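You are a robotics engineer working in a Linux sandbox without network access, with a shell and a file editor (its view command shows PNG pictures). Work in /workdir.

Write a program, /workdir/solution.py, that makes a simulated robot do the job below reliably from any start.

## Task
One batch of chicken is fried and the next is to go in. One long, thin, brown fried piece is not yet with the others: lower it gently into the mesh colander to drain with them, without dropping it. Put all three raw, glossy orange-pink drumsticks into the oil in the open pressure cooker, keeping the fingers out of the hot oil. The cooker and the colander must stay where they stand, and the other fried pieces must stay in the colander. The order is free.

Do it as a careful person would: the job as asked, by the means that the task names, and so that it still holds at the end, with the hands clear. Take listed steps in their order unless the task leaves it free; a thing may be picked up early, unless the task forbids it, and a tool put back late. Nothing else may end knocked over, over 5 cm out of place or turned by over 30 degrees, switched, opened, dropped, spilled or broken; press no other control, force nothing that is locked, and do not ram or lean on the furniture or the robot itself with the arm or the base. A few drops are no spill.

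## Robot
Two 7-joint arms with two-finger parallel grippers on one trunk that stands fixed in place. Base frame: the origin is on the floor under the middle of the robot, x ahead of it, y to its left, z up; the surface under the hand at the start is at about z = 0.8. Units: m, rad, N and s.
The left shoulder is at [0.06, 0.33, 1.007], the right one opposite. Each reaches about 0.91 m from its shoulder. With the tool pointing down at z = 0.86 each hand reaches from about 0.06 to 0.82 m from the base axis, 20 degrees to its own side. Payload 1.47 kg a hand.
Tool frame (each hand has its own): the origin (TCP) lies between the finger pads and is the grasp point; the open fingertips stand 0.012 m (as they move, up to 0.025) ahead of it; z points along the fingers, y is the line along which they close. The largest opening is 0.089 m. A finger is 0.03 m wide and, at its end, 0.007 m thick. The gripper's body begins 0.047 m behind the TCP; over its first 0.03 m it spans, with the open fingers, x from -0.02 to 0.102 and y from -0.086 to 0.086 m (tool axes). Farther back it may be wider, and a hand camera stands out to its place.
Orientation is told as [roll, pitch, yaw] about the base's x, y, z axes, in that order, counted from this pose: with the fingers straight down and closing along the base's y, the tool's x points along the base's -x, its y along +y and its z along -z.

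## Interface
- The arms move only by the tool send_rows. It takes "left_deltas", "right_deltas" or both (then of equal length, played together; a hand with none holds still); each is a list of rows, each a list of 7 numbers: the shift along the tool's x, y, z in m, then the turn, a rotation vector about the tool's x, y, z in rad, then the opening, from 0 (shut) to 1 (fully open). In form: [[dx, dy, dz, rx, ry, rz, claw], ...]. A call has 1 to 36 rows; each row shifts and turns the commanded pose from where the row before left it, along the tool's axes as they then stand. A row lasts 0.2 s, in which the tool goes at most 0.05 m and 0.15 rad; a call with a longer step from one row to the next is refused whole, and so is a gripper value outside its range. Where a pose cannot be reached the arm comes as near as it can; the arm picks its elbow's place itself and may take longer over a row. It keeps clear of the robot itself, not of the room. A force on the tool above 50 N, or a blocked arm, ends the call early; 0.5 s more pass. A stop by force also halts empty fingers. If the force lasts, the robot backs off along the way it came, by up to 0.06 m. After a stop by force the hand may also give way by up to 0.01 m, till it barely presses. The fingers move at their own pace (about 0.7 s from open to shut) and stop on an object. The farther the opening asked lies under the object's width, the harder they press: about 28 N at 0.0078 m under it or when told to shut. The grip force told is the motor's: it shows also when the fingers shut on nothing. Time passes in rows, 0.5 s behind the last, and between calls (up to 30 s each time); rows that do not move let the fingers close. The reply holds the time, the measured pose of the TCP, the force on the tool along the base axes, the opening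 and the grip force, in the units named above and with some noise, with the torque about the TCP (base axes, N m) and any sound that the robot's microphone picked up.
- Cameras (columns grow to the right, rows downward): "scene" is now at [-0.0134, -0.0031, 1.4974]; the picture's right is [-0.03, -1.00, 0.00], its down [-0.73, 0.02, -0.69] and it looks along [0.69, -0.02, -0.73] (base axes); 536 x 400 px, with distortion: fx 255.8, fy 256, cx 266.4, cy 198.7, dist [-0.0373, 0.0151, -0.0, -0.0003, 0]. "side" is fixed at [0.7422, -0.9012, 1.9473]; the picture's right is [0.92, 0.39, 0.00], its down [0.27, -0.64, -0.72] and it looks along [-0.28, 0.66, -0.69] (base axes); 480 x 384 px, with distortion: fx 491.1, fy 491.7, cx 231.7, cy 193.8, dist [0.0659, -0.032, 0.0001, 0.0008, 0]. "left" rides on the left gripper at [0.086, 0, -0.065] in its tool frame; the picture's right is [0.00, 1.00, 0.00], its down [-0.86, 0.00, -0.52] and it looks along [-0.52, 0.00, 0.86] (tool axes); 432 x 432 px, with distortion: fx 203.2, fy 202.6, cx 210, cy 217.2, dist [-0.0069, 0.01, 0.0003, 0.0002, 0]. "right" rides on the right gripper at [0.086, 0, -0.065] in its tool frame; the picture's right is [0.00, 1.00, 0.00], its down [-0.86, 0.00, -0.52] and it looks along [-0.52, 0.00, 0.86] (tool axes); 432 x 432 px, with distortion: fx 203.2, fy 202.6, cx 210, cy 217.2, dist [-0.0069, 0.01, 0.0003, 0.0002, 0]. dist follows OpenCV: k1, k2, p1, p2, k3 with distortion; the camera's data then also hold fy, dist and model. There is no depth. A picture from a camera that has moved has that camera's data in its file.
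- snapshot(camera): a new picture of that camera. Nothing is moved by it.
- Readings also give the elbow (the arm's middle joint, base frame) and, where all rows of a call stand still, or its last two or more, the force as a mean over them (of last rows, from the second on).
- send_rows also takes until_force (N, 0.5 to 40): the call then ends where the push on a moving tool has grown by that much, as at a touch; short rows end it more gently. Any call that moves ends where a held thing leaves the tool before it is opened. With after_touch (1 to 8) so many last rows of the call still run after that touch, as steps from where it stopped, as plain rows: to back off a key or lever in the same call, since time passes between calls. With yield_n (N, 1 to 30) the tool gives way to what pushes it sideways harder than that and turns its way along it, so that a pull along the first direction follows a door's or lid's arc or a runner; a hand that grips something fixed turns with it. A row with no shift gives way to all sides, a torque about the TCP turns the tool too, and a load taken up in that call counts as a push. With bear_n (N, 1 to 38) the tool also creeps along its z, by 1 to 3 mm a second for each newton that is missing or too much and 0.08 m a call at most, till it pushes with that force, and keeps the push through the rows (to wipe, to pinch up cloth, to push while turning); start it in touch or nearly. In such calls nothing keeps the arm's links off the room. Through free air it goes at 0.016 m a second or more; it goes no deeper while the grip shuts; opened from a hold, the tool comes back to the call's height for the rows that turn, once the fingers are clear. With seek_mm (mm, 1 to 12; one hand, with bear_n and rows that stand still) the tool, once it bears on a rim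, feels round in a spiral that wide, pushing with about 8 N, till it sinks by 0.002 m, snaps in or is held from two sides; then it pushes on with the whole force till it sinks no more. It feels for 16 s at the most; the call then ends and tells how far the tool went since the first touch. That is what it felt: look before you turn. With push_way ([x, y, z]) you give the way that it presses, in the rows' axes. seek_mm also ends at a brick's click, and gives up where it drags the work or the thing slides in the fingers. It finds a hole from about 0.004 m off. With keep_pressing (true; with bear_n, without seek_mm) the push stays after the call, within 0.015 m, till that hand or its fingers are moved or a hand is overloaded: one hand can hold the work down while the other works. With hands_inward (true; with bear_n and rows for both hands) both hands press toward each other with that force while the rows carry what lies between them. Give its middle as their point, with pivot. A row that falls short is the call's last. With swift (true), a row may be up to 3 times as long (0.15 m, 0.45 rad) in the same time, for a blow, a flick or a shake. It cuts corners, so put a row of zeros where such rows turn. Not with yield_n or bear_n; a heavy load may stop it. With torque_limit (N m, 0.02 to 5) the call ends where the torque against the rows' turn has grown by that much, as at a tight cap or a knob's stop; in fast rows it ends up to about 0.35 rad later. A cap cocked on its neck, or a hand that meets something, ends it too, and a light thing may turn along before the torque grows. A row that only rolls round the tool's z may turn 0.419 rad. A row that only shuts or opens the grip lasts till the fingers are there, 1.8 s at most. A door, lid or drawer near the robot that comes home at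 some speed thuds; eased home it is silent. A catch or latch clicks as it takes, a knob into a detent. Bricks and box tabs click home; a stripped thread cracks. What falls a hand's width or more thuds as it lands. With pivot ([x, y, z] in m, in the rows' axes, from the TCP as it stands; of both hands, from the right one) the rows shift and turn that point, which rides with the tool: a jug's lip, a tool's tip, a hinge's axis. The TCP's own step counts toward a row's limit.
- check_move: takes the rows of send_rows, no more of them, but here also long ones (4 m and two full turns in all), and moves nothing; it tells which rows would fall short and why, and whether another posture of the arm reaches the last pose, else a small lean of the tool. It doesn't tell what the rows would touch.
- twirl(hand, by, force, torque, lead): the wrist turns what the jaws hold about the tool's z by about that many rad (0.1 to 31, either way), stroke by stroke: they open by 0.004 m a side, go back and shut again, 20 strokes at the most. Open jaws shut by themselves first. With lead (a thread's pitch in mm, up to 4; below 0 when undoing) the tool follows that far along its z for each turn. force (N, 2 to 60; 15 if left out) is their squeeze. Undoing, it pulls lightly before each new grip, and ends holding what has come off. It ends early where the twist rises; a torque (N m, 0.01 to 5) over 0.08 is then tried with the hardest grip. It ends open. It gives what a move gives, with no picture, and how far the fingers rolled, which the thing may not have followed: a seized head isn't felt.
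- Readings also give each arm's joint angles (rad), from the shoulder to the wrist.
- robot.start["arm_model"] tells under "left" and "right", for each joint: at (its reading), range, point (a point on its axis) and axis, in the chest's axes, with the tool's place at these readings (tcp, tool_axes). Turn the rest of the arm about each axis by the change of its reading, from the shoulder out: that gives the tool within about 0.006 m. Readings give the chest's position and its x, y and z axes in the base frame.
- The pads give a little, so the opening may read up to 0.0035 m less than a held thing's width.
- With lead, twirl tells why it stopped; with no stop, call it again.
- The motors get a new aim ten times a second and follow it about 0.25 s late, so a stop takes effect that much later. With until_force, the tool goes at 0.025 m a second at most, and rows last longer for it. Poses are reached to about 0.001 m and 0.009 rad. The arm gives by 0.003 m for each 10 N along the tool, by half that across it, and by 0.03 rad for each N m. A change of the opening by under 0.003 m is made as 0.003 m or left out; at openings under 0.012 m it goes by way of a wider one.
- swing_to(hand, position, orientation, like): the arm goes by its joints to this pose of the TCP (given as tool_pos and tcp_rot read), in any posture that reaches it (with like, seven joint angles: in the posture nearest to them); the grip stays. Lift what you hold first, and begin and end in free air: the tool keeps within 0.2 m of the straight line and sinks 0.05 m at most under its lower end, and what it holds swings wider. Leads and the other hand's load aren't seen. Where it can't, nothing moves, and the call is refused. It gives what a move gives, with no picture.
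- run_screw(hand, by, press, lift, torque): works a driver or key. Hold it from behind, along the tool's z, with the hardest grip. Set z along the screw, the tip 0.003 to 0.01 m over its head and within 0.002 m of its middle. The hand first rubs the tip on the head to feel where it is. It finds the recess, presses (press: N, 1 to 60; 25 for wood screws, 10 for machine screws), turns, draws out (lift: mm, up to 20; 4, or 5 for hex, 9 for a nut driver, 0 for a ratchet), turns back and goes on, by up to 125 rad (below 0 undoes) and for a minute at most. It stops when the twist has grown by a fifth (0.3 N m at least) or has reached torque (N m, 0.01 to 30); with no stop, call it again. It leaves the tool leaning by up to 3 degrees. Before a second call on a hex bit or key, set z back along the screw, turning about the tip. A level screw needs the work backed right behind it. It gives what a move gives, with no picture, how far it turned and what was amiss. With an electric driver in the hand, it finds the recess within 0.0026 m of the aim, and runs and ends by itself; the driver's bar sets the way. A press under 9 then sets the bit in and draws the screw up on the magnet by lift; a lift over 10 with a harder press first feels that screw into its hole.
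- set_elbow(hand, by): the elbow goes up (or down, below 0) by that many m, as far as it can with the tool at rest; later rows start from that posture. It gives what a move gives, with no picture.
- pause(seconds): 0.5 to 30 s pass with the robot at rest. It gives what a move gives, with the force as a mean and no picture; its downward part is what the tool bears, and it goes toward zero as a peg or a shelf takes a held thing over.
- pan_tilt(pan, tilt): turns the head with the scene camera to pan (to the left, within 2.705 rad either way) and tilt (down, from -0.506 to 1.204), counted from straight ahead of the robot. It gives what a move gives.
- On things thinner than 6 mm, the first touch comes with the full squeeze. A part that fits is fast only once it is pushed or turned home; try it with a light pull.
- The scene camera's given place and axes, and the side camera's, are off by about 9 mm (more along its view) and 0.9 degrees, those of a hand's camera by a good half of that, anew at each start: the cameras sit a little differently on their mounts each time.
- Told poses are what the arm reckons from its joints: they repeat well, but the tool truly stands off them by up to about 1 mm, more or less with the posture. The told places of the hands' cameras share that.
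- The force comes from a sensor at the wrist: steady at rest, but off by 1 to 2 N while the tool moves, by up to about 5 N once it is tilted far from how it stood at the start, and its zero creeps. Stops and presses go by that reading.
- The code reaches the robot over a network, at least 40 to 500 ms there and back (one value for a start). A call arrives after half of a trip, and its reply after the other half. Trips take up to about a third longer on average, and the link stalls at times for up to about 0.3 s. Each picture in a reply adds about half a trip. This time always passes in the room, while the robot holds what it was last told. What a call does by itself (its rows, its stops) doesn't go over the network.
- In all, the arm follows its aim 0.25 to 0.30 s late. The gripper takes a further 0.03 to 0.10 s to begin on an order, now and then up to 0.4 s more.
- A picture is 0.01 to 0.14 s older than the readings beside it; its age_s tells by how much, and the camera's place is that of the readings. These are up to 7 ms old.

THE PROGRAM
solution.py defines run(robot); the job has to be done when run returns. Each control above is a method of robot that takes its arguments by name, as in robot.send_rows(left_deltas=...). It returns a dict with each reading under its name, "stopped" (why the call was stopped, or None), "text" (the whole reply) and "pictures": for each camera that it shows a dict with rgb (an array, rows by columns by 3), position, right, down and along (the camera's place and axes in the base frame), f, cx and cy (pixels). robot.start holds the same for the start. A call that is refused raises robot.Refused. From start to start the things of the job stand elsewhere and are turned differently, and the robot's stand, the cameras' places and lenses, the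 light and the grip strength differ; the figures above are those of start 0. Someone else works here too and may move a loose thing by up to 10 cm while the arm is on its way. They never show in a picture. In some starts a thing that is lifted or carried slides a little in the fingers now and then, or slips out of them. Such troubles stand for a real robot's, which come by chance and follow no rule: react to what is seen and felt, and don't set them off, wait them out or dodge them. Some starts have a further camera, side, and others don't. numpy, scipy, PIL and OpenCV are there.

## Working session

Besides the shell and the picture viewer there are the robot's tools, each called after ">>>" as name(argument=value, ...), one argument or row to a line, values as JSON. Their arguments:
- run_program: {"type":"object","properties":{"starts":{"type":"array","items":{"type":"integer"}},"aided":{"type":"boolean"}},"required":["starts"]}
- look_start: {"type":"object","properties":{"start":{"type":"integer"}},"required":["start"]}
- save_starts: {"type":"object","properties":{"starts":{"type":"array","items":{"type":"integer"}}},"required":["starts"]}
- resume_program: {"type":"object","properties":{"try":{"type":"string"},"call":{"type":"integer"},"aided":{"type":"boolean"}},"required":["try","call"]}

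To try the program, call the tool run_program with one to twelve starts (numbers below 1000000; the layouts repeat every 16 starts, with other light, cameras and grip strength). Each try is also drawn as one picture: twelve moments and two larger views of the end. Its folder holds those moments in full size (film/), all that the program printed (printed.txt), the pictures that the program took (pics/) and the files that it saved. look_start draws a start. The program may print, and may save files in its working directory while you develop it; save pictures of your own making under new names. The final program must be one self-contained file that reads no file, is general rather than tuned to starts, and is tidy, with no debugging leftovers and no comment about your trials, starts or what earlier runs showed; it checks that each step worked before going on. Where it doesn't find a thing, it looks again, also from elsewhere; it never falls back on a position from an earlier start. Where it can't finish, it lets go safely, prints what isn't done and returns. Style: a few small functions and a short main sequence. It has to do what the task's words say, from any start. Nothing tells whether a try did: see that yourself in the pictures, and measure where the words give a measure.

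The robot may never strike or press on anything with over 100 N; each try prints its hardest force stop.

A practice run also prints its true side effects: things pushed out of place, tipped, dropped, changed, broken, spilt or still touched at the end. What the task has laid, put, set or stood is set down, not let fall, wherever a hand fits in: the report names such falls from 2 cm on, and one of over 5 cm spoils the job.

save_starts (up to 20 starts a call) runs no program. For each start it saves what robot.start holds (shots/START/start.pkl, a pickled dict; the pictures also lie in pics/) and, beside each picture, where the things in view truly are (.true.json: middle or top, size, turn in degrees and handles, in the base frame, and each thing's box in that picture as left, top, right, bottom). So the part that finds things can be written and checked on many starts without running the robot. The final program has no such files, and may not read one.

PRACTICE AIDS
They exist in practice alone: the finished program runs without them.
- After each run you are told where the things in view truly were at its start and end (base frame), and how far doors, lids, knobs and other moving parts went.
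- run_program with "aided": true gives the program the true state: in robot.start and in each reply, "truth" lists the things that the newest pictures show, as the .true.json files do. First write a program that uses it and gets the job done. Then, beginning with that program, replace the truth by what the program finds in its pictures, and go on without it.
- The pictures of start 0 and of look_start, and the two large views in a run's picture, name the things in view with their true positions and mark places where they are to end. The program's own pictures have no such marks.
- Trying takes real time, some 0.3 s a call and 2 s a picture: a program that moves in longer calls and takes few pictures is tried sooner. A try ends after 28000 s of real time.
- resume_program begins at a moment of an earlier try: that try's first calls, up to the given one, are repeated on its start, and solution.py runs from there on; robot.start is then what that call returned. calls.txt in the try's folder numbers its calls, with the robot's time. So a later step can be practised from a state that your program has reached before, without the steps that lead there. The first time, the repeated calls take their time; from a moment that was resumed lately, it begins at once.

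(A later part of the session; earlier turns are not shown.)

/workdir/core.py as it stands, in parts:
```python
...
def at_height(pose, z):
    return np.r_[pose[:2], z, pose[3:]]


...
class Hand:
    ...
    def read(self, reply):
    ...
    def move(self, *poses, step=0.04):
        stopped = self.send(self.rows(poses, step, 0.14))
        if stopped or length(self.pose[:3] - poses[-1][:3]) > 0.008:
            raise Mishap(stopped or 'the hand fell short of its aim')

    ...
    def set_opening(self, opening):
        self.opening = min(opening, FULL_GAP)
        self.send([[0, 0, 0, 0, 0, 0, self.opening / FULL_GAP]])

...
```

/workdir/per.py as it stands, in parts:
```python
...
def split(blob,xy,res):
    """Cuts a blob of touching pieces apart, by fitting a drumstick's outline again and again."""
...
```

```bash
cd /workdir; grep -v "truth\|find_pieces\|plan_grip" runs/017_start212/log.txt | grep -v "\]   [lr] 1  " | cut -c1-175 | head -70; echo; grep -B7 -A4 "not where" runs/017_start1006/printed.txt | head -3; grep "truth\|find_pieces\|plan_grip" runs/017_start1006/log.txt | cut -c1-200 | head -24
```

```text
[1 3s]   r 14  [ 0.34 -0.19  1.05] [ 0.    0.25 -1.24] gap 0.0888 0.1 F [ 0.2 -0.2  0.2] j7 -1.4  
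[3 7s]   r 13  [ 0.341 -0.19   1.001] [ 0.    0.25 -2.34] gap 0.0888 0.1 F [0.5 0.3 0.2] j7 -0.387  
[5 10s]   r 14  [ 0.339 -0.19   1.199] [-0.    0.25  2.74] gap 0.0888 0.1 F [ 0.5  0.4 -0.5] j7 0.761  
[6 10s] fit_mount -> [ 0.001 -0.003  0.01  -0.007 -0.01   0.001] 
[12 26s]   l 14  [0.341 0.191 1.201] [ 0.    0.25 -2.74] gap 0.0888 0.1 F [ 0.2  0.1 -0.2] j7 0.597  
[13 26s] fit_mount -> [ 0.002  0.001  0.006 -0.005 -0.005  0.015] 
[14 30s]   l 6  [0.5   0.2   1.248] [ 0.    0.55 -3.14] gap 0.0888 0.1 F [ 0.2  0.6 -0.7] j7 0.218  
[16 32s]   l 5  [0.499 0.04  1.251] [-0.    0.55  3.14] gap 0.0888 0.0 F [ 0.3  0.4 -0.3] j7 0.667  
[17 32s] find_rim -> [0.674 0.238] 0.61
[17 32s] find_rim -> [ 0.61  -0.004] 0.71
[17 32s] meat_in -> arr(1247, 2) 
[17 32s] find_kitchen -> K([0.674 0.238] [ 0.61  -0.004] [-0.002  0.004]) 
[18 34s]   l 11  [0.361 0.201 1.199] [0.   0.   3.13] gap 0.0888 0.0 F [ 0.1 -0.4  0.3] j7 0.264  
[21 38s]   l 15  [0.275 0.265 0.949] [ 0.   -0.    1.65] gap 0.0888 0.1 F [ 0.  -0.1  0. ] j7 -1.169  
[24 40s]   l 3  [0.27  0.267 0.882] [ 0.  -0.   1.6] gap 0.0485 0.0 F [ 0.3 -0.3  0.5] j7 -1.208  
[25 43s]   l 12 uf [0.27  0.266 0.825] [ 0.  -0.   1.6] gap 0.0485 0.1 F [ 0.2 -0.2  0.2] j7 -1.204  
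[36 56s]   l 6  [0.271 0.267 0.95 ] [-0.   0.   1.6] gap 0.0207 17.6 F [ 0.2 -0.1 -1. ] j7 -1.218  
[36 56s] take -> None 
[37 62s]   l 25  [0.614 0.237 1.195] [0.   0.55 3.14] gap 0.0207 17.1 F [ 0.   0.6 -1.3] j7 0.194  
[38 62s] find_rim -> [0.678 0.24 ] 0.54
[38 62s] cooker_slot -> [0.03  0.037 1.004 0.    0.55  0.262] 
[39 64s]   l 3  [0.704 0.275 1.156] [-0.29  0.55  3.06] gap 0.0207 17.4 F [-0.5  0.4 -0.9] j7 0.405  
[40 70s]   l 31 uf [0.701 0.276 1.003] [-0.29  0.54  3.06] gap 0.0207 17.0 F [0.5 0.7 0.6] j7 0.641  
[42 74s]   l 3  [0.702 0.276 1.032] [-0.29  0.54  3.06] gap 0.0389 0.1 F [ 0.   0.6 -0.7] j7 0.581  
[43 75s]   l 4  [0.702 0.276 1.164] [-0.29  0.54  3.06] gap 0.0389 0.1 F [ 0.3  0.6 -0.7] j7 0.382  
[43 75s] into_cooker -> None 
[44 77s]   l 3  [0.615 0.238 1.195] [-0.    0.55 -3.14] gap 0.0888 0.0 F [-0.1  0.4 -0.7] j7 0.208  
[45 77s] meat_in -> arr(269, 2) 
[46 80s]   l 13  [0.359 0.201 1.201] [0.   0.   3.14] gap 0.0888 0.0 F [ 0.  -0.7  0. ] j7 0.204  
[49 89s]   l 32  [ 0.282 -0.016  0.95 ] [-0.   -0.   -0.72] gap 0.0888 0.0 F [ 0.3 -0.1  0. ] j7 -2.922  
[52 90s]   l 3  [ 0.275 -0.02   0.881] [ 0.    0.   -0.65] gap 0.0481 0.1 F [ 0.  -0.1 -0.1] j7 -2.803  
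[53 93s]   l 12 uf [ 0.276 -0.019  0.826] [-0.    0.   -0.65] gap 0.0481 0.0 F [ 0.1 -0.3  0. ] j7 -2.754  
[64 107s]   l 6  [ 0.275 -0.019  0.95 ] [ 0.    0.   -0.66] gap 0.0207 15.4 F [ 0.3 -0.3 -1. ] j7 -2.836  
[64 107s] take -> None 
[65 115s]   l 36  [0.379 0.238 1.193] [-0.    0.55 -3.14] gap 0.0207 15.3 F [-0.2  0.6 -1.4] j7 -0.045  
[66 118s]   l 6  [0.614 0.238 1.194] [ 0.01  0.55 -3.14] gap 0.0207 15.6 F [ 0.   0.6 -1.2] j7 0.157  
[67 118s] find_rim -> [0.676 0.24 ] 0.53
[67 118s] cooker_slot -> [ 0.035 -0.033  1.004  0.15   0.583 -0.177] 
[68 120s]   l 3  [0.709 0.205 1.154] [ 0.29  0.54 -2.92] gap 0.0207 15.4 F [ 0.1  0.3 -1.6] j7 0.421  
[69 126s]   l 31 uf [0.709 0.206 1.005] [ 0.29  0.54 -2.91] gap 0.0207 15.5 F [0.3 0.1 0.3] j7 0.501  
[71 130s]   l 3  [0.71  0.206 1.034] [ 0.29  0.54 -2.91] gap 0.0389 0.1 F [-0.1  0.4 -0.4] j7 0.469  
[72 131s]   l 4  [0.709 0.206 1.165] [ 0.29  0.54 -2.92] gap 0.0389 0.2 F [-0.1  0.3 -0.6] j7 0.436  
[72 131s] into_cooker -> None 
[73 133s]   l 3  [0.615 0.237 1.194] [ 0.    0.55 -3.14] gap 0.0884 0.1 F [-0.1  0.3 -0.4] j7 0.157  
[74 133s] meat_in -> arr(485, 2) 
[75 137s]   l 13  [0.359 0.2   1.201] [-0.    0.   -3.14] gap 0.0884 0.0 F [ 0.1 -0.1  0.1] j7 0.126  
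[78 140s]   l 10  [0.372 0.114 0.95 ] [-0.01 -0.01 -2.51] gap 0.0884 0.1 F [ 0.2 -0.2  0.3] j7 0.747  
[81 141s]   l 3  [0.374 0.115 0.881] [ 0.    0.   -2.51] gap 0.0485 0.1 F [-0.2 -0.3  0.1] j7 0.733  
[82 144s]   l 12 uf [0.374 0.114 0.826] [ 0.    0.   -2.51] gap 0.0485 0.1 F [ 0.1 -0.2  0.1] j7 0.737  
[93 158s]   l 6  [0.373 0.115 0.95 ] [ 0.    0.   -2.52] gap 0.0211 16.6 F [ 0.1  0.1 -1. ] j7 0.744  
[93 158s] take -> None 
[94 162s]   l 18  [0.615 0.238 1.194] [0.   0.54 3.14] gap 0.0211 16.7 F [ 0.1  0.5 -2. ] j7 0.168  
[95 162s] find_rim -> [0.676 0.242] 0.55
[95 162s] cooker_slot -> [0.015 0.    0.998 0.    0.55  0.   ] 
[96 165s]   l 3  [0.689 0.238 1.156] [ 0.    0.55 -3.14] gap 0.0211 16.9 F [-0.1  0.7 -1.6] j7 0.304  
[97 172s]   l 32 uf [0.69  0.238 1.004] [0.   0.55 3.14] gap 0.0207 16.9 F [-0.2  0.6 -1.7] j7 0.464 stopped in row 32 (left hand): the force on the tool changed by as much as
[99 175s]   l 3  [0.689 0.238 1.034] [ 0.    0.55 -3.14] gap 0.0385 0.1 F [-0.1  0.5 -0.4] j7 0.414  
[100 176s]   l 4  [0.689 0.238 1.164] [ 0.    0.55 -3.14] gap 0.0385 0.1 F [ 0.2  0.5 -0.5] j7 0.304  
[100 176s] into_cooker -> None 
[101 178s]   l 3  [0.614 0.237 1.196] [ 0.    0.56 -3.14] gap 0.0888 0.0 F [-0.4  0.7 -0.1] j7 0.175  
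[102 178s] meat_in -> arr(723, 2) 
[104 185s]   r 12  [ 0.361 -0.2    1.2  ] [ 0.   -0.   -3.14] gap 0.0888 0.1 F [ 0.1 -0.1  0.1] j7 0.346  
[107 188s]   r 12  [ 0.353 -0.334  0.95 ] [ 0.    0.   -1.97] gap 0.0888 0.0 F [0.2 0.1 0. ] j7 -0.955  
[110 190s]   r 3  [ 0.353 -0.334  0.886] [ 0.   -0.   -1.98] gap 0.0588 0.1 F [0.  0.1 0.1] j7 -0.951  
[111 193s]   r 12 uf [ 0.353 -0.334  0.832] [ 0.   -0.   -1.98] gap 0.0588 0.1 F [0.1 0.1 0.3] j7 -0.962  
[121 205s]   r 6  [ 0.353 -0.334  0.949] [ 0.    0.   -1.98] gap 0.0333 6.5 F [ 0.1  0.  -0.5] j7 -0.948  
[121 205s] take -> None 
[122 212s]   r 31  [ 0.61  -0.002  1.105] [-0.22 -0.    1.57] gap 0.0333 6.5 F [0.3 0.4 0. ] j7 2.37  
[123 212s] find_rim -> [0.61  0.002] 0.44
[125 218s]   r 19 uf [ 0.608 -0.003  1.015] [-0.22  0.01  1.56] gap 0.0333 6.7 F [ 0.5  0.4 -0.7] j7 2.461  

Starting afresh: the raw piece is not where it was
3 of 3 drumsticks in the oil, 1 of 1 fried piece in the colander
[2 4s]   truth long[ 0.269 -0.225  0.819]@-90 mari[0.423 0.306 0.822]@-50 mari[0.241 0.376 0.82 ]@-5 mari[0.391 0.146 0.82 ]@166
[4 7s]   truth long[ 0.269 -0.225  0.819]@-90 mari[0.423 0.306 0.822]@-50 mari[0.241 0.376 0.82 ]@-5 mari[0.391 0.146 0.82 ]@166
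[6 11s]   truth long[ 0.269 -0.225  0.819]@-90 mari[0.423 0.306 0.822]@-50 mari[0.241 0.376 0.82 ]@-5 mari[0.391 0.146 0.82 ]@166
[9 20s]   truth long[ 0.269 -0.225  0.819]@-90 mari[0.423 0.306 0.822]@-50 mari[0.241 0.376 0.82 ]@-5 mari[0.391 0.146 0.82 ]@166
[11 24s]   truth long[ 0.269 -0.225  0.819]@-90 mari[0.423 0.306 0.822]@-50 mari[0.241 0.376 0.82 ]@-5 mari[0.391 0.146 0.82 ]@166
[13 28s]   truth long[ 0.269 -0.225  0.819]@-90 mari[0.423 0.306 0.822]@-50 mari[0.241 0.376 0.82 ]@-5 mari[0.391 0.146 0.82 ]@166
[15 33s]   truth long[ 0.269 -0.225  0.819]@-90 mari[0.423 0.306 0.822]@-50 mari[0.241 0.376 0.82 ]@-5 mari[0.391 0.146 0.82 ]@166
[17 35s]   truth long[ 0.269 -0.225  0.819]@-90 mari[0.423 0.306 0.822]@-50 mari[0.241 0.376 0.82 ]@-5 mari[0.391 0.146 0.82 ]@166
[19 39s]   truth long[ 0.269 -0.225  0.819]@-90 mari[0.423 0.306 0.822]@-50 mari[0.241 0.376 0.82 ]@-5 mari[0.391 0.146 0.82 ]@166
[19 39s] find_pieces -> [raw[0.243 0.373]@-11, raw[0.394 0.152]@162, raw[0.42  0.305]@-52] 
[20 39s] plan_grip -> [hold0.039, [ 0.282  0.365  0.826 -0.194  0.     0.   ]] 
[22 43s]   truth long[ 0.269 -0.225  0.819]@-90 mari[0.423 0.306 0.822]@-50 mari[0.241 0.376 0.82 ]@-5 mari[0.391 0.146 0.82 ]@166
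[22 43s] find_pieces -> [] 
[25 48s]   truth long[ 0.269 -0.225  0.819]@-90 mari[0.423 0.306 0.822]@-50 mari[0.241 0.376 0.82 ]@-5 mari[0.391 0.146 0.82 ]@166
[25 48s] find_pieces -> [raw[0.244 0.373]@-11, raw[0.394 0.153]@162, raw[0.42  0.305]@-52] 
[26 48s] plan_grip -> [hold0.039, [ 0.282  0.366  0.826 -0.193  0.     0.   ]] 
[28 52s]   truth long[ 0.269 -0.225  0.819]@-90 mari[0.423 0.306 0.822]@-50 mari[0.241 0.376 0.82 ]@-5 mari[0.391 0.146 0.82 ]@166
[28 52s] find_pieces -> [raw[0.242 0.374]@-7] 
[29 52s] plan_grip -> [hold0.039, [ 0.281  0.369  0.826 -0.126  0.     0.   ]] 
[44 77s]   truth long[ 0.269 -0.225  0.819]@-90 mari[0.423 0.306 0.822]@-50 mari[0.584 0.243 1.169]@2 mari[0.391 0.146 0.82 ]@166
[51 95s]   truth long[ 0.269 -0.225  0.819]@-90 mari[0.423 0.306 0.822]@-50 mari[0.692 0.289 0.955]@1 mari[0.391 0.146 0.82 ]@166
[53 100s]   truth long[ 0.269 -0.225  0.819]@-90 mari[0.423 0.306 0.822]@-50 mari[0.692 0.289 0.955]@1 mari[0.391 0.146 0.82 ]@166
[53 100s] find_pieces -> [raw[0.394 0.153]@162, raw[0.42  0.305]@-51] 
[54 100s] plan_grip -> [hold0.039, [ 0.357  0.165  0.826  2.832 -0.     0.   ]] 
```

View /workdir/runs/017_start212/film.png

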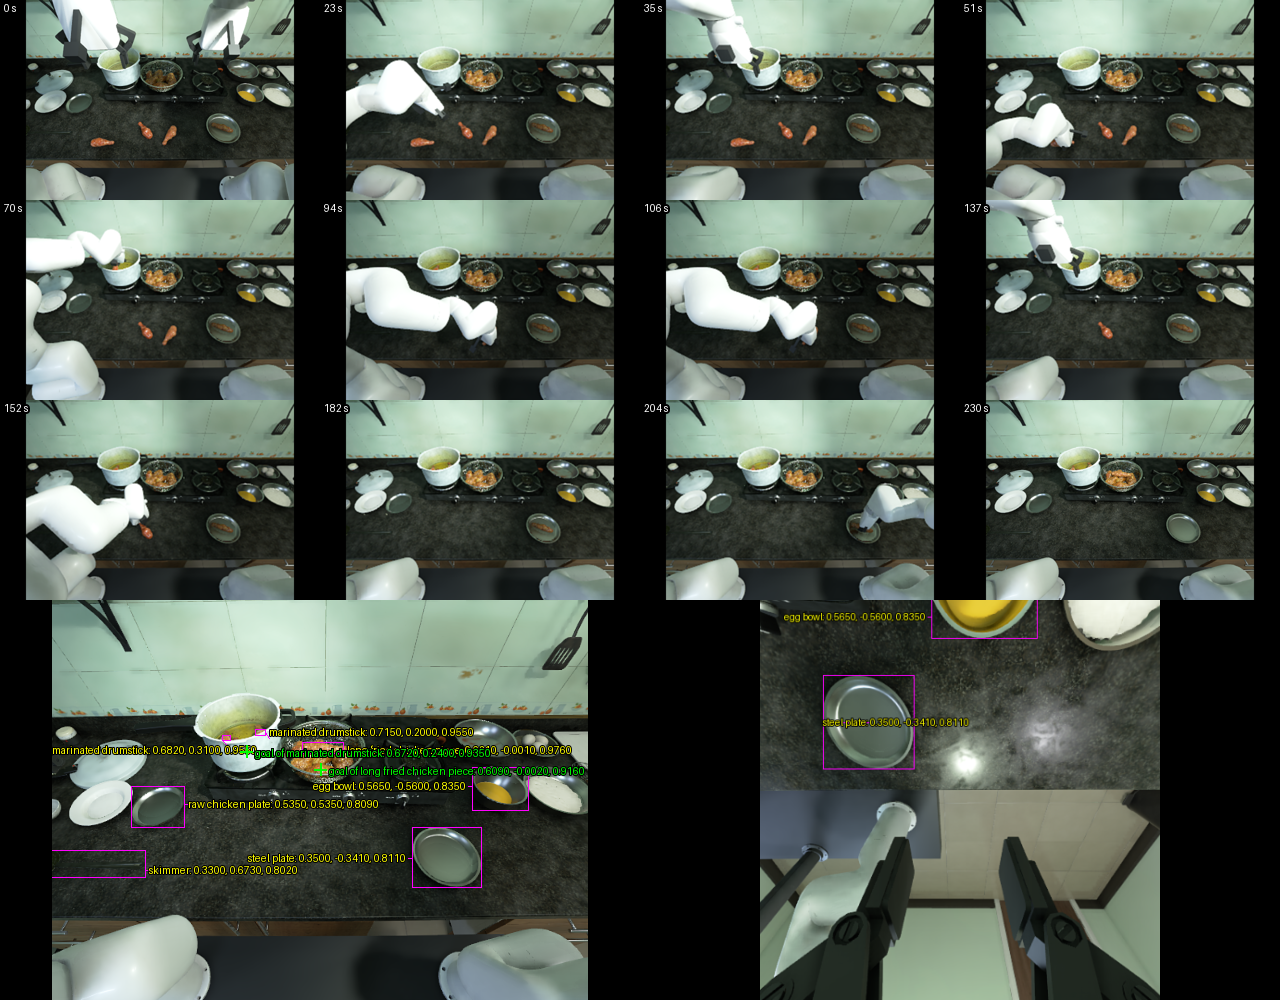

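```bash
cd /workdir && printf 'def run(robot):\n    robot.pause(seconds=2)\n' > solution.py; awk '$2>55 && $2<82 || $2>118 && $2<136 || $2>162 && $2<186' runs/017_start212/calls.txt | tr '\n' ';'; grep truth runs/017_start212/log.txt | tail -12 | cut -c1-170
```

```text
36 55.8 s send_rows;37 62.2 s send_rows;38 62.3 s snapshot;39 63.7 s send_rows;40 70.5 s send_rows;41 72.3 s send_rows;42 73.7 s send_rows;43 75.1 s send_rows;44 77.1 s send_rows;45 77.2 s snapshot;46 80.5 s send_rows;47 80.6 s snapshot;48 80.8 s check_move;67 118.1 s snapshot;68 119.6 s send_rows;69 126.4 s send_rows;70 127.5 s send_rows;71 129.5 s send_rows;72 130.9 s send_rows;73 132.9 s send_rows;74 133.0 s snapshot;94 162.4 s send_rows;95 162.5 s snapshot;96 164.7 s send_rows;97 171.9 s send_rows;98 173.8 s send_rows;99 175.0 s send_rows;100 176.4 s send_rows;101 177.8 s send_rows;102 177.8 s snapshot;103 181.9 s send_rows;104 184.9 s send_rows;105 185.0 s snapshot;106 185.2 s check_move;[45 77s]   truth long[ 0.351 -0.336  0.819]@-90 mari[0.341 0.094 0.822]@38 mari[0.685 0.289 0.955]@-1 mari[ 0.307 -0.046  0.82 ]@147
[47 80s]   truth long[ 0.351 -0.336  0.819]@-90 mari[0.341 0.094 0.822]@38 mari[0.685 0.289 0.955]@-1 mari[ 0.307 -0.046  0.82 ]@147
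[50 89s]   truth long[ 0.351 -0.336  0.819]@-90 mari[0.341 0.094 0.822]@38 mari[0.685 0.289 0.955]@-1 mari[ 0.307 -0.046  0.82 ]@147
[67 118s]   truth long[ 0.351 -0.336  0.819]@-90 mari[0.341 0.094 0.822]@38 mari[0.685 0.289 0.955]@-1 mari[0.582 0.247 1.168]@-3
[74 133s]   truth long[ 0.351 -0.336  0.819]@-90 mari[0.341 0.094 0.822]@38 mari[0.685 0.289 0.955]@-1 mari[0.693 0.201 0.955]@6
[76 137s]   truth long[ 0.351 -0.336  0.819]@-90 mari[0.341 0.094 0.822]@38 mari[0.685 0.289 0.955]@-1 mari[0.693 0.201 0.955]@6
[79 140s]   truth long[ 0.351 -0.336  0.819]@-90 mari[0.341 0.094 0.822]@38 mari[0.685 0.289 0.955]@-1 mari[0.693 0.201 0.955]@6
[95 162s]   truth long[ 0.351 -0.336  0.819]@-90 mari[0.584 0.243 1.17 ]@-1 mari[0.685 0.289 0.955]@-1 mari[0.693 0.201 0.955]@6
[102 178s]   truth long[ 0.351 -0.336  0.819]@-90 mari[0.649 0.26  0.957]@24 mari[0.682 0.31  0.955]@11 mari[0.715 0.2   0.955]@24
[105 185s]   truth long[ 0.351 -0.336  0.819]@-90 mari[0.649 0.26  0.957]@24 mari[0.682 0.31  0.955]@11 mari[0.715 0.2   0.955]@24
[108 188s]   truth long[ 0.351 -0.336  0.819]@-90 mari[0.649 0.26  0.957]@24 mari[0.682 0.31  0.955]@11 mari[0.715 0.2   0.955]@24
[123 212s]   truth long[0.616 0.    1.092]@113 mari[0.649 0.26  0.957]@24 mari[0.682 0.31  0.955]@11 mari[0.715 0.2   0.955]@24
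```

>>> resume_program(
  try="017_start212",
  call=96,
  aided=true,
)

```text
start 212: the program ran to its end; ended at 167 s after 1 calls; force stops 0; side effects: raw is still touched; picture: runs/018_start212/film.png
truly, at the start (base frame, m): long fried chicken piece middle [0.351, -0.336, 0.819], turned -90.0 degrees; colander top [0.609, -0.002, 0.916], turned -90.0 degrees; marinated drumstick middle [0.341, 0.094, 0.822], turned 38.0 degrees; cooker top [0.672, 0.24, 0.935], turned -83.0 degrees; marinated drumstick middle [0.271, 0.309, 0.82], turned -87.0 degrees; marinated drumstick middle [0.307, -0.046, 0.82], turned 147.0 degrees; fried drumstick middle [0.565, -0.012, 0.936], turned -90.0 degrees; fried thigh middle [0.615, -0.061, 0.938], turned -90.0 degrees; mesh colander middle [0.609, -0.002, 0.945], turned -90.0 degrees; middle burner knob middle [0.517, -0.08, 0.858], turned to -0.0 degrees (shut 0.0, open 170.0); right burner knob middle [0.511, -0.243, 0.858], turned to -0.0 degrees (shut 0.0, open 170.0); fried thigh middle [0.594, 0.055, 0.943], turned -90.0 degrees; fried drumstick middle [0.631, -0.003, 0.938], turned -90.0 degrees; pan support middle [0.632, -0.289, 0.912], turned -94.0 degrees
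truly, at the end (base frame, m): long fried chicken piece middle [0.351, -0.336, 0.819], turned -90.0 degrees; colander top [0.609, -0.002, 0.916], turned -90.0 degrees; marinated drumstick middle [0.657, 0.243, 1.132], turned -1.0 degrees; cooker top [0.672, 0.24, 0.935], turned -83.0 degrees; marinated drumstick middle [0.685, 0.289, 0.955], turned -1.0 degrees; marinated drumstick middle [0.693, 0.201, 0.955], turned 6.0 degrees; pressure cooker middle [0.664, 0.303, 0.993], turned -83.0 degrees; pan support middle [0.65, 0.239, 0.912], turned -87.0 degrees; small fried chicken piece middle [0.642, 0.073, 0.944], turned -89.0 degrees; fried thigh middle [0.594, 0.055, 0.943], turned -90.0 degrees; small fried chicken piece middle [0.665, 0.027, 0.935], turned -90.0 degrees; fried drumstick middle [0.631, -0.003, 0.938], turned -90.0 degrees; mesh colander middle [0.609, -0.002, 0.945], turned -90.0 degrees; left burner knob middle [0.525, 0.15, 0.858], turned to -0.0 degrees (shut 0.0, open 170.0); fried drumstick middle [0.565, -0.012, 0.936], turned -90.0 degrees; pan support middle [0.785, -0.03, 0.912], turned -88.0 degrees
truly, parts that move: middle burner knob turns from 0 (shut) to 170 (open) degrees: -0 at the start, -0 to -0 on the way, -0 at the end; right burner knob turns from 0 (shut) to 170 (open) degrees: -0 at the start, -0 to -0 on the way, -0 at the end; left burner knob turns from 0 (shut) to 170 (open) degrees: -0 at the start, -0 to -0 on the way, -0 at the end; left pan cupboard door turns from 0 (shut) to 108 (open) degrees: 0 at the start, 0 to 0 on the way, 0 at the end
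```

>>> resume_program(
  try="017_start212",
  call=97,
  aided=true,
)

```text
start 212: the program ran to its end; ended at 175 s after 1 calls; force stops 0; side effects: raw is still touched; picture: runs/019_start212/film.png
truly, at the start (base frame, m): long fried chicken piece middle [0.351, -0.336, 0.819], turned -90.0 degrees; colander top [0.609, -0.002, 0.916], turned -90.0 degrees; marinated drumstick middle [0.341, 0.094, 0.822], turned 38.0 degrees; cooker top [0.672, 0.24, 0.935], turned -83.0 degrees; marinated drumstick middle [0.271, 0.309, 0.82], turned -87.0 degrees; marinated drumstick middle [0.307, -0.046, 0.82], turned 147.0 degrees; fried drumstick middle [0.565, -0.012, 0.936], turned -90.0 degrees; fried thigh middle [0.615, -0.061, 0.938], turned -90.0 degrees; mesh colander middle [0.609, -0.002, 0.945], turned -90.0 degrees; middle burner knob middle [0.517, -0.08, 0.858], turned to -0.0 degrees (shut 0.0, open 170.0); right burner knob middle [0.511, -0.243, 0.858], turned to -0.0 degrees (shut 0.0, open 170.0); fried thigh middle [0.594, 0.055, 0.943], turned -90.0 degrees; fried drumstick middle [0.631, -0.003, 0.938], turned -90.0 degrees; pan support middle [0.632, -0.289, 0.912], turned -94.0 degrees
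truly, at the end (base frame, m): long fried chicken piece middle [0.351, -0.336, 0.819], turned -90.0 degrees; colander top [0.609, -0.002, 0.916], turned -90.0 degrees; marinated drumstick middle [0.657, 0.243, 0.981], turned -2.0 degrees; cooker top [0.672, 0.24, 0.935], turned -83.0 degrees; marinated drumstick middle [0.685, 0.289, 0.955], turned -1.0 degrees; marinated drumstick middle [0.693, 0.201, 0.955], turned 6.0 degrees; pressure cooker middle [0.664, 0.303, 0.993], turned -83.0 degrees; pan support middle [0.65, 0.239, 0.912], turned -87.0 degrees; small fried chicken piece middle [0.642, 0.073, 0.944], turned -89.0 degrees; fried thigh middle [0.594, 0.055, 0.943], turned -90.0 degrees; small fried chicken piece middle [0.665, 0.027, 0.935], turned -90.0 degrees; left burner knob middle [0.525, 0.15, 0.858], turned to -0.0 degrees (shut 0.0, open 170.0); fried drumstick middle [0.631, -0.003, 0.938], turned -90.0 degrees; mesh colander middle [0.609, -0.002, 0.945], turned -90.0 degrees; fried drumstick middle [0.565, -0.012, 0.936], turned -90.0 degrees; pan support middle [0.785, -0.03, 0.912], turned -88.0 degrees
truly, parts that move: middle burner knob turns from 0 (shut) to 170 (open) degrees: -0 at the start, -0 to -0 on the way, -0 at the end; right burner knob turns from 0 (shut) to 170 (open) degrees: -0 at the start, -0 to -0 on the way, -0 at the end; left burner knob turns from 0 (shut) to 170 (open) degrees: -0 at the start, -0 to -0 on the way, -0 at the end
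```

```bash
cd /workdir && cat core.py > solution.py; cat >> solution.py <<'E'

def run(robot):
    h=Hand(robot,'left'); h.opening=h.gap
    def show(tag):
        o=robot.snapshot(camera='left')
        print(tag,o['left_finger_gap'],o['left_gripper_force'],o['left_force'],[(t['centre'],t['yaw']) for t in o['truth'] if t['name'].startswith('mari')])
    show('held')
    h.set_opening(h.gap+0.018); show('open')
    robot.pause(seconds=1); show('wait')
    h.move(at_height(h.pose,h.pose[2]+0.03),step=0.015); show('up')
    h.move(at_height(h.pose,1.16)); show('out')
E
```

```text
(no output)
```

>>> resume_program(
  try="017_start212",
  call=97,
  aided=true,
)

```text
start 212: the program crashed; ended at 172 s after 1 calls; force stops 0; side effects: raw is still touched; picture: runs/020_start212/film.png
truly, at the start (base frame, m): long fried chicken piece middle [0.351, -0.336, 0.819], turned -90.0 degrees; colander top [0.609, -0.002, 0.916], turned -90.0 degrees; marinated drumstick middle [0.341, 0.094, 0.822], turned 38.0 degrees; cooker top [0.672, 0.24, 0.935], turned -83.0 degrees; marinated drumstick middle [0.271, 0.309, 0.82], turned -87.0 degrees; marinated drumstick middle [0.307, -0.046, 0.82], turned 147.0 degrees; fried drumstick middle [0.565, -0.012, 0.936], turned -90.0 degrees; fried thigh middle [0.615, -0.061, 0.938], turned -90.0 degrees; mesh colander middle [0.609, -0.002, 0.945], turned -90.0 degrees; middle burner knob middle [0.517, -0.08, 0.858], turned to -0.0 degrees (shut 0.0, open 170.0); right burner knob middle [0.511, -0.243, 0.858], turned to -0.0 degrees (shut 0.0, open 170.0); fried thigh middle [0.594, 0.055, 0.943], turned -90.0 degrees; fried drumstick middle [0.631, -0.003, 0.938], turned -90.0 degrees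; pan support middle [0.632, -0.289, 0.912], turned -94.0 degrees
truly, at the end (base frame, m): long fried chicken piece middle [0.351, -0.336, 0.819], turned -90.0 degrees; colander top [0.609, -0.002, 0.916], turned -90.0 degrees; marinated drumstick middle [0.658, 0.243, 0.981], turned -2.0 degrees; cooker top [0.672, 0.24, 0.935], turned -83.0 degrees; marinated drumstick middle [0.685, 0.289, 0.955], turned -1.0 degrees; marinated drumstick middle [0.693, 0.201, 0.955], turned 6.0 degrees; pressure cooker middle [0.664, 0.303, 0.993], turned -83.0 degrees; pan support middle [0.65, 0.239, 0.912], turned -87.0 degrees; small fried chicken piece middle [0.642, 0.073, 0.944], turned -89.0 degrees; fried thigh middle [0.594, 0.055, 0.943], turned -90.0 degrees; small fried chicken piece middle [0.665, 0.027, 0.935], turned -90.0 degrees; left burner knob middle [0.525, 0.15, 0.858], turned to -0.0 degrees (shut 0.0, open 170.0); fried drumstick middle [0.631, -0.003, 0.938], turned -90.0 degrees; mesh colander middle [0.609, -0.002, 0.945], turned -90.0 degrees; fried drumstick middle [0.565, -0.012, 0.936], turned -90.0 degrees; pan support middle [0.785, -0.03, 0.912], turned -88.0 degrees
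truly, parts that move: middle burner knob turns from 0 (shut) to 170 (open) degrees: -0 at the start, -0 to -0 on the way, -0 at the end; right burner knob turns from 0 (shut) to 170 (open) degrees: -0 at the start, -0 to -0 on the way, -0 at the end; left burner knob turns from 0 (shut) to 170 (open) degrees: -0 at the start, -0 to -0 on the way, -0 at the end
Traceback (most recent call last):
  File "solution.py", line 619, in run
    show('held')
    ~~~~^^^^^^^^
  File "solution.py", line 618, in show
    print(tag,o['left_finger_gap'],o['left_gripper_force'],o['left_force'],[(t['centre'],t['yaw']) for t in o['truth'] if t['name'].startswith('mari')])
              ~^^^^^^^^^^^^^^^^^^^
KeyError: 'left_finger_gap'
```

```bash
cd /workdir && sed -i "s/print(tag,o\['left_finger_gap'\],o\['left_gripper_force'\],o\['left_force'\],/print(tag,h.gap,h.squeeze,/" solution.py
```

```text
(no output)
```

>>> resume_program(
  try="017_start212",
  call=97,
  aided=true,
)

```text
start 212: the program ran to its end; ended at 179 s after 9 calls; force stops 0; side effects: none; picture: runs/021_start212/film.png
truly, at the start (base frame, m): long fried chicken piece middle [0.351, -0.336, 0.819], turned -90.0 degrees; colander top [0.609, -0.002, 0.916], turned -90.0 degrees; marinated drumstick middle [0.341, 0.094, 0.822], turned 38.0 degrees; cooker top [0.672, 0.24, 0.935], turned -83.0 degrees; marinated drumstick middle [0.271, 0.309, 0.82], turned -87.0 degrees; marinated drumstick middle [0.307, -0.046, 0.82], turned 147.0 degrees; fried drumstick middle [0.565, -0.012, 0.936], turned -90.0 degrees; fried thigh middle [0.615, -0.061, 0.938], turned -90.0 degrees; mesh colander middle [0.609, -0.002, 0.945], turned -90.0 degrees; middle burner knob middle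 [0.517, -0.08, 0.858], turned to -0.0 degrees (shut 0.0, open 170.0); right burner knob middle [0.511, -0.243, 0.858], turned to -0.0 degrees (shut 0.0, open 170.0); fried thigh middle [0.594, 0.055, 0.943], turned -90.0 degrees; fried drumstick middle [0.631, -0.003, 0.938], turned -90.0 degrees; pan support middle [0.632, -0.289, 0.912], turned -94.0 degrees
truly, at the end (base frame, m): long fried chicken piece middle [0.351, -0.336, 0.819], turned -90.0 degrees; colander top [0.609, -0.002, 0.916], turned -90.0 degrees; marinated drumstick middle [0.671, 0.242, 0.957], turned -4.0 degrees; cooker top [0.672, 0.24, 0.935], turned -83.0 degrees; marinated drumstick middle [0.685, 0.29, 0.955], turned -1.0 degrees; marinated drumstick middle [0.693, 0.2, 0.955], turned 6.0 degrees; pressure cooker middle [0.664, 0.303, 0.993], turned -83.0 degrees; pan support middle [0.65, 0.239, 0.912], turned -87.0 degrees; small fried chicken piece middle [0.642, 0.073, 0.944], turned -89.0 degrees; fried thigh middle [0.594, 0.055, 0.943], turned -90.0 degrees; small fried chicken piece middle [0.665, 0.027, 0.935], turned -90.0 degrees; fried drumstick middle [0.631, -0.003, 0.938], turned -90.0 degrees; mesh colander middle [0.609, -0.002, 0.945], turned -90.0 degrees; left burner knob middle [0.525, 0.15, 0.858], turned to -0.0 degrees (shut 0.0, open 170.0); fried drumstick middle [0.565, -0.012, 0.936], turned -90.0 degrees; pan support middle [0.785, -0.03, 0.912], turned -88.0 degrees
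truly, parts that move: middle burner knob turns from 0 (shut) to 170 (open) degrees: -0 at the start, -0 to -0 on the way, -0 at the end; right burner knob turns from 0 (shut) to 170 (open) degrees: -0 at the start, -0 to -0 on the way, -0 at the end; left burner knob turns from 0 (shut) to 170 (open) degrees: -0 at the start, -0 to -0 on the way, -0 at the end
held 0.0207 17.4 [([0.658, 0.243, 0.981], -2.0), ([0.685, 0.289, 0.955], -1.0), ([0.693, 0.201, 0.955], 6.0)]
open 0.0385 0.0 [([0.671, 0.242, 0.957], -4.0), ([0.685, 0.29, 0.955], -1.0), ([0.693, 0.2, 0.955], 6.0)]
wait 0.0385 0.0 [([0.671, 0.242, 0.957], -4.0), ([0.685, 0.29, 0.955], -1.0), ([0.693, 0.2, 0.955], 6.0)]
up 0.0385 0.0 [([0.671, 0.242, 0.957], -4.0), ([0.685, 0.29, 0.955], -1.0), ([0.693, 0.2, 0.955], 6.0)]
out 0.0385 0.0 [([0.671, 0.242, 0.957], -4.0), ([0.685, 0.29, 0.955], -1.0), ([0.693, 0.2, 0.955], 6.0)]
```

```bash
cd /workdir && cp solution.py rel_test.py && printf 'def run(robot):\n    pass\n' > solution.py; grep "^\[9[789] \|^\[10[01] " runs/017_start212/log.txt | cut -c1-300; ls runs/017_start212/pics | grep left.png | tail -3
```

```text
[97 172s]   l 32 uf [0.69  0.238 1.004] [0.   0.55 3.14] gap 0.0207 16.9 F [-0.2  0.6 -1.7] j7 0.464 stopped in row 32 (left hand): the force on the tool changed by as much as was asked; the commanded pose now l 
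[99 175s]   l 3  [0.689 0.238 1.034] [ 0.    0.55 -3.14] gap 0.0385 0.1 F [-0.1  0.5 -0.4] j7 0.414  
[100 176s]   l 4  [0.689 0.238 1.164] [ 0.    0.55 -3.14] gap 0.0385 0.1 F [ 0.2  0.5 -0.5] j7 0.304  
[100 176s] into_cooker -> None 
[101 178s]   l 3  [0.614 0.237 1.196] [ 0.    0.56 -3.14] gap 0.0888 0.0 F [-0.4  0.7 -0.1] j7 0.175  
097_left.png
116_left.png
124_left.png
```

>>> resume_program(
  try="017_start212",
  call=98,
  aided=true,
)

```text
start 212: the program ran to its end; ended at 174 s after 0 calls; force stops 0; side effects: spilled 8 ml or g; something was spilt; picture: runs/022_start212/film.png
truly, at the start (base frame, m): long fried chicken piece middle [0.351, -0.336, 0.819], turned -90.0 degrees; colander top [0.609, -0.002, 0.916], turned -90.0 degrees; marinated drumstick middle [0.341, 0.094, 0.822], turned 38.0 degrees; cooker top [0.672, 0.24, 0.935], turned -83.0 degrees; marinated drumstick middle [0.271, 0.309, 0.82], turned -87.0 degrees; marinated drumstick middle [0.307, -0.046, 0.82], turned 147.0 degrees; fried drumstick middle [0.565, -0.012, 0.936], turned -90.0 degrees; fried thigh middle [0.615, -0.061, 0.938], turned -90.0 degrees; mesh colander middle [0.609, -0.002, 0.945], turned -90.0 degrees; middle burner knob middle [0.517, -0.08, 0.858], turned to -0.0 degrees (shut 0.0, open 170.0); right burner knob middle [0.511, -0.243, 0.858], turned to -0.0 degrees (shut 0.0, open 170.0); fried thigh middle [0.594, 0.055, 0.943], turned -90.0 degrees; fried drumstick middle [0.631, -0.003, 0.938], turned -90.0 degrees; pan support middle [0.632, -0.289, 0.912], turned -94.0 degrees
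truly, at the end (base frame, m): long fried chicken piece middle [0.351, -0.336, 0.819], turned -90.0 degrees; colander top [0.609, -0.002, 0.916], turned -90.0 degrees; marinated drumstick middle [0.649, 0.26, 0.957], turned 24.0 degrees; cooker top [0.672, 0.24, 0.935], turned -83.0 degrees; marinated drumstick middle [0.682, 0.31, 0.955], turned 11.0 degrees; marinated drumstick middle [0.715, 0.2, 0.955], turned 24.0 degrees; pressure cooker middle [0.664, 0.303, 0.993], turned -83.0 degrees; pan support middle [0.65, 0.239, 0.912], turned -87.0 degrees; small fried chicken piece middle [0.642, 0.073, 0.944], turned -89.0 degrees; fried thigh middle [0.594, 0.055, 0.943], turned -90.0 degrees; small fried chicken piece middle [0.665, 0.027, 0.935], turned -90.0 degrees; left burner knob middle [0.525, 0.15, 0.858], turned to -0.0 degrees (shut 0.0, open 170.0); fried drumstick middle [0.631, -0.003, 0.938], turned -90.0 degrees; mesh colander middle [0.609, -0.002, 0.945], turned -90.0 degrees; fried drumstick middle [0.565, -0.012, 0.936], turned -90.0 degrees; pan support middle [0.785, -0.03, 0.912], turned -88.0 degrees
truly, parts that move: middle burner knob turns from 0 (shut) to 170 (open) degrees: -0 at the start, -0 to -0 on the way, -0 at the end; right burner knob turns from 0 (shut) to 170 (open) degrees: -0 at the start, -0 to -0 on the way, -0 at the end; left burner knob turns from 0 (shut) to 170 (open) degrees: -0 at the start, -0 to -0 on the way, -0 at the end
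```

```bash
cd /workdir && cat > solution.py <<'E'
def run(robot):
    print(robot.start['text'][:900])
    o=robot.snapshot(camera='left')
    print([t for t in o['truth'] if t['name'].startswith(('mari','press','cook'))])
E
```

```text
(no output)
```

>>> resume_program(
  try="017_start212",
  call=98,
  aided=true,
)

```text
start 212: the program ran to its end; ended at 174 s after 1 calls; force stops 0; side effects: spilled 8 ml or g; something was spilt; picture: runs/023_start212/film.png
truly, at the start (base frame, m): long fried chicken piece middle [0.351, -0.336, 0.819], turned -90.0 degrees; colander top [0.609, -0.002, 0.916], turned -90.0 degrees; marinated drumstick middle [0.341, 0.094, 0.822], turned 38.0 degrees; cooker top [0.672, 0.24, 0.935], turned -83.0 degrees; marinated drumstick middle [0.271, 0.309, 0.82], turned -87.0 degrees; marinated drumstick middle [0.307, -0.046, 0.82], turned 147.0 degrees; fried drumstick middle [0.565, -0.012, 0.936], turned -90.0 degrees; fried thigh middle [0.615, -0.061, 0.938], turned -90.0 degrees; mesh colander middle [0.609, -0.002, 0.945], turned -90.0 degrees; middle burner knob middle [0.517, -0.08, 0.858], turned to -0.0 degrees (shut 0.0, open 170.0); right burner knob middle [0.511, -0.243, 0.858], turned to -0.0 degrees (shut 0.0, open 170.0); fried thigh middle [0.594, 0.055, 0.943], turned -90.0 degrees; fried drumstick middle [0.631, -0.003, 0.938], turned -90.0 degrees; pan support middle [0.632, -0.289, 0.912], turned -94.0 degrees
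truly, at the end (base frame, m): long fried chicken piece middle [0.351, -0.336, 0.819], turned -90.0 degrees; colander top [0.609, -0.002, 0.916], turned -90.0 degrees; marinated drumstick middle [0.649, 0.26, 0.957], turned 24.0 degrees; cooker top [0.672, 0.24, 0.935], turned -83.0 degrees; marinated drumstick middle [0.682, 0.31, 0.955], turned 11.0 degrees; marinated drumstick middle [0.715, 0.2, 0.955], turned 24.0 degrees; pressure cooker middle [0.664, 0.303, 0.993], turned -83.0 degrees; pan support middle [0.65, 0.239, 0.912], turned -87.0 degrees; small fried chicken piece middle [0.642, 0.073, 0.944], turned -89.0 degrees; fried thigh middle [0.594, 0.055, 0.943], turned -90.0 degrees; small fried chicken piece middle [0.665, 0.027, 0.935], turned -90.0 degrees; left burner knob middle [0.525, 0.15, 0.858], turned to -0.0 degrees (shut 0.0, open 170.0); fried drumstick middle [0.631, -0.003, 0.938], turned -90.0 degrees; mesh colander middle [0.609, -0.002, 0.945], turned -90.0 degrees; fried drumstick middle [0.565, -0.012, 0.936], turned -90.0 degrees; pan support middle [0.785, -0.03, 0.912], turned -88.0 degrees
truly, parts that move: middle burner knob turns from 0 (shut) to 170 (open) degrees: -0 at the start, -0 to -0 on the way, -0 at the end; right burner knob turns from 0 (shut) to 170 (open) degrees: -0 at the start, -0 to -0 on the way, -0 at the end; left burner knob turns from 0 (shut) to 170 (open) degrees: -0 at the start, -0 to -0 on the way, -0 at the end
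time_s: 173.8
left_tool_pos: [0.689, 0.2369, 1.0041]
left_tcp_rot: [0.004, 0.553, 3.142]
left_force: [-0.1, 0.5, -0.7]
left_mean force: [-0.22, 0.55, -0.56]
left_ft_torque: [-0.06, -0.06, -0.04]
left_finger_gap: 0.0385
left_gripper_force: 0.0
left_joint angles: [-0.433, 0.244, 0.634, 1.894, -0.438, 0.534, 0.466]
left_elbow: [0.1749, 0.349, 1.2811]
right_tool_pos: [0.3402, -0.5198, 1.1813]
right_tcp_rot: [0.005, -0.003, -3.139]
right_force: [0.2, -0.1, -0.1]
right_mean force: [0.18, -0.02, 0.09]
right_ft_torque: [-0.01, 0.03, 0.0]
right_finger_gap: 0.0888
right_gripper_force: 0.1
right_joint angles: [0.124, -0.468, -0.482, 1.799, -0.22, 1.761, -0.356]
right_elbow: [-0.027, -0.3648, 1.2891]
left joints allow a turn about the tool's z of: [3.84, -2.793]
chest position: [0.0001, 0.0002, 1.0071]
chest axes: [[1.0, 0.0, 0.0], [0.0, 1.0, 0.0], [0.0, 0.0, 1.0]]
head pan, tilt: [0.01, 0.855]
[{'name': 'marinated drumstick', 'centre': [0.649, 0.26, 0.957], 'size': [0.124, 0.049, 0.044], 'yaw': 24.0, 'tilt': 0, 'foot_top_z': [0.935, 0.979]}, {'name': 'cooker', 'top': [0.672, 0.24, 0.935], 'size': [0.161, 0.161], 'yaw': -83.0}, {'name': 'marinated drumstick', 'centre': [0.682, 0.31, 0.955], 'size': [0.121, 0.046, 0.039], 'yaw': 11.0, 'tilt': 0, 'foot_top_z': [0.935, 0.974]}, {'name': 'marinated drumstick', 'centre': [0.715, 0.2, 0.955], 'size': [0.124, 0.048, 0.04], 'yaw': 24.0, 'tilt': 0, 'foot_top_z': [0.935, 0.975]}, {'name': 'pressure cooker', 'centre': [0.664, 0.303, 0.993], 'size': [0.463, 0.251, 0.125], 'yaw': -83.0, 'tilt': 0, 'foot_top_z': [0.93, 1.055], 'handles': [[0.646, 0.453, 1.04]]}]
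```

```bash
cd /workdir && cat > jolts.py <<'E'
import sys,re,glob,numpy as np
def P(l): return np.array([[*map(float,a.split()),float(b)] for a,b in re.findall(r'mari\[([^\]]*)\]@(-?\d+)',l)])
for r in sorted(sum((glob.glob('runs/'+a+'*') for a in sys.argv[1:]),[])):
    L=open(r+'/log.txt').read().split('\n');out=[]
    for i,l in enumerate(L):
        if 'cooker_slot' in l:
            a=P([x for x in L[:i] if 'truth' in x][-1]); b=P([x for x in L[i:] if 'truth' in x][0])
            if len(a)!=3 or len(b)!=3: out.append('?'); continue
            dip=[x for x in L[i:i+6] if ' uf ' in x][-1]; z=dip.split('[')[2].split(']')[0].split()
            k=a[:,2].argmax(); inpot=[j for j in range(3) if j!=k and a[j,2]>0.94]
            out.append(f"z{z[2]}{'*' if 'stopped' in dip else ' '} lands {1000*(b[k,0]-float(z[0])):.0f},{1000*(b[k,1]-float(z[1])):.0f}@{b[k,3]:.0f} moved "+'/'.join(f'{1000*np.linalg.norm(a[j,:2]-b[j,:2]):.0f}' for j in inpot))
    print(r[5:],' | '.join(out))
E
python3 jolts.py 014 017
```

```text
014_start200 z1.002  lands -18,12@3 moved  | z1.004  lands -11,-9@9 moved 0 | z0.998  lands -26,3@8 moved 0/0
014_start201 z1.004  lands -11,12@0 moved  | z1.004  lands -14,-6@-2 moved 0 | z0.999  lands -28,4@10 moved 0/2
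014_start202 z1.004  lands -15,14@2 moved  | z1.004  lands -16,-3@-3 moved 0 | z0.996  lands -26,5@-1 moved 0/0
014_start203 z1.004  lands -12,10@1 moved  | z1.005  lands -11,-2@-1 moved 0 | z1.004* lands -23,2@7 moved 1/0
014_start204 z1.031* lands 5,8@-28 moved  | z1.009* lands -10,0@-19 moved 0 | z1.004* lands -20,10@-20 moved 0/0
014_start205 z1.004  lands -16,11@-3 moved  | z1.006  lands 9,5@4 moved 1 | z1.003  lands -26,-1@7 moved 2/0
014_start206 z1.004  lands -15,11@0 moved  | z1.055* lands -324,29@110 moved 0 | z1.004  lands -5,-20@-4 moved 0 | z1.004* lands -25,3@-3 moved 0/1
014_start207 z1.004  lands -16,21@-4 moved  | z1.004  lands -18,-9@2 moved 0 | z1.005* lands -23,0@1 moved 0/1
017_start1000 z1.004  lands -15,12@5 moved  | z1.004  lands -10,-6@2 moved 0 | z0.997  lands -28,3@8 moved 0/1
017_start1002 z1.004  lands -15,16@0 moved  | z1.005  lands -13,-4@-2 moved 0 | z0.998  lands -26,1@6 moved 0/0
017_start1005 z1.004  lands -16,10@0 moved  | z1.005  lands -15,-3@-3 moved 0 | z1.004* lands -17,2@-2 moved 0/1
017_start1006 z1.005  lands -11,9@1 moved  | z1.004  lands -11,-4@-2 moved 1 | z1.005* lands -22,2@0 moved 1/0
017_start208 z1.004  lands -14,9@-2 moved  | z1.006  lands -7,-8@2 moved 0 | z0.998  lands -25,5@-2 moved 0/1
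017_start209 z1.004  lands -19,17@0 moved  | z1.004  lands -9,-5@9 moved 0 | z1.002  lands -19,-3@19 moved 0/0
017_start210 z1.003  lands -14,12@1 moved  | z1.005  lands -8,-3@-1 moved 0 | z1.004* lands -18,3@-3 moved 2/0
017_start211 z1.005  lands -17,17@-16 moved  | z1.004  lands 1,-4@-1 moved 0 | z1.004* lands -19,-3@-7 moved 0/0
017_start212 z1.003  lands -16,13@-1 moved  | z1.005  lands -16,-5@6 moved 0 | z1.004* lands -41,22@24 moved 21/22
017_start213 z1.004  lands -15,11@2 moved  | z1.005  lands -14,-6@6 moved 0 | z1.003* lands -24,-4@17 moved 2/0
017_start214 z1.004  lands -15,11@-1 moved  | z1.004  lands -17,-1@-2 moved 0 | z1.005* lands -25,0@6 moved 2/1
017_start215 z1.004  lands -12,12@-1 moved  | z1.005  lands -17,-1@-4 moved 0 | z0.999  lands -21,0@11 moved 1/0
```

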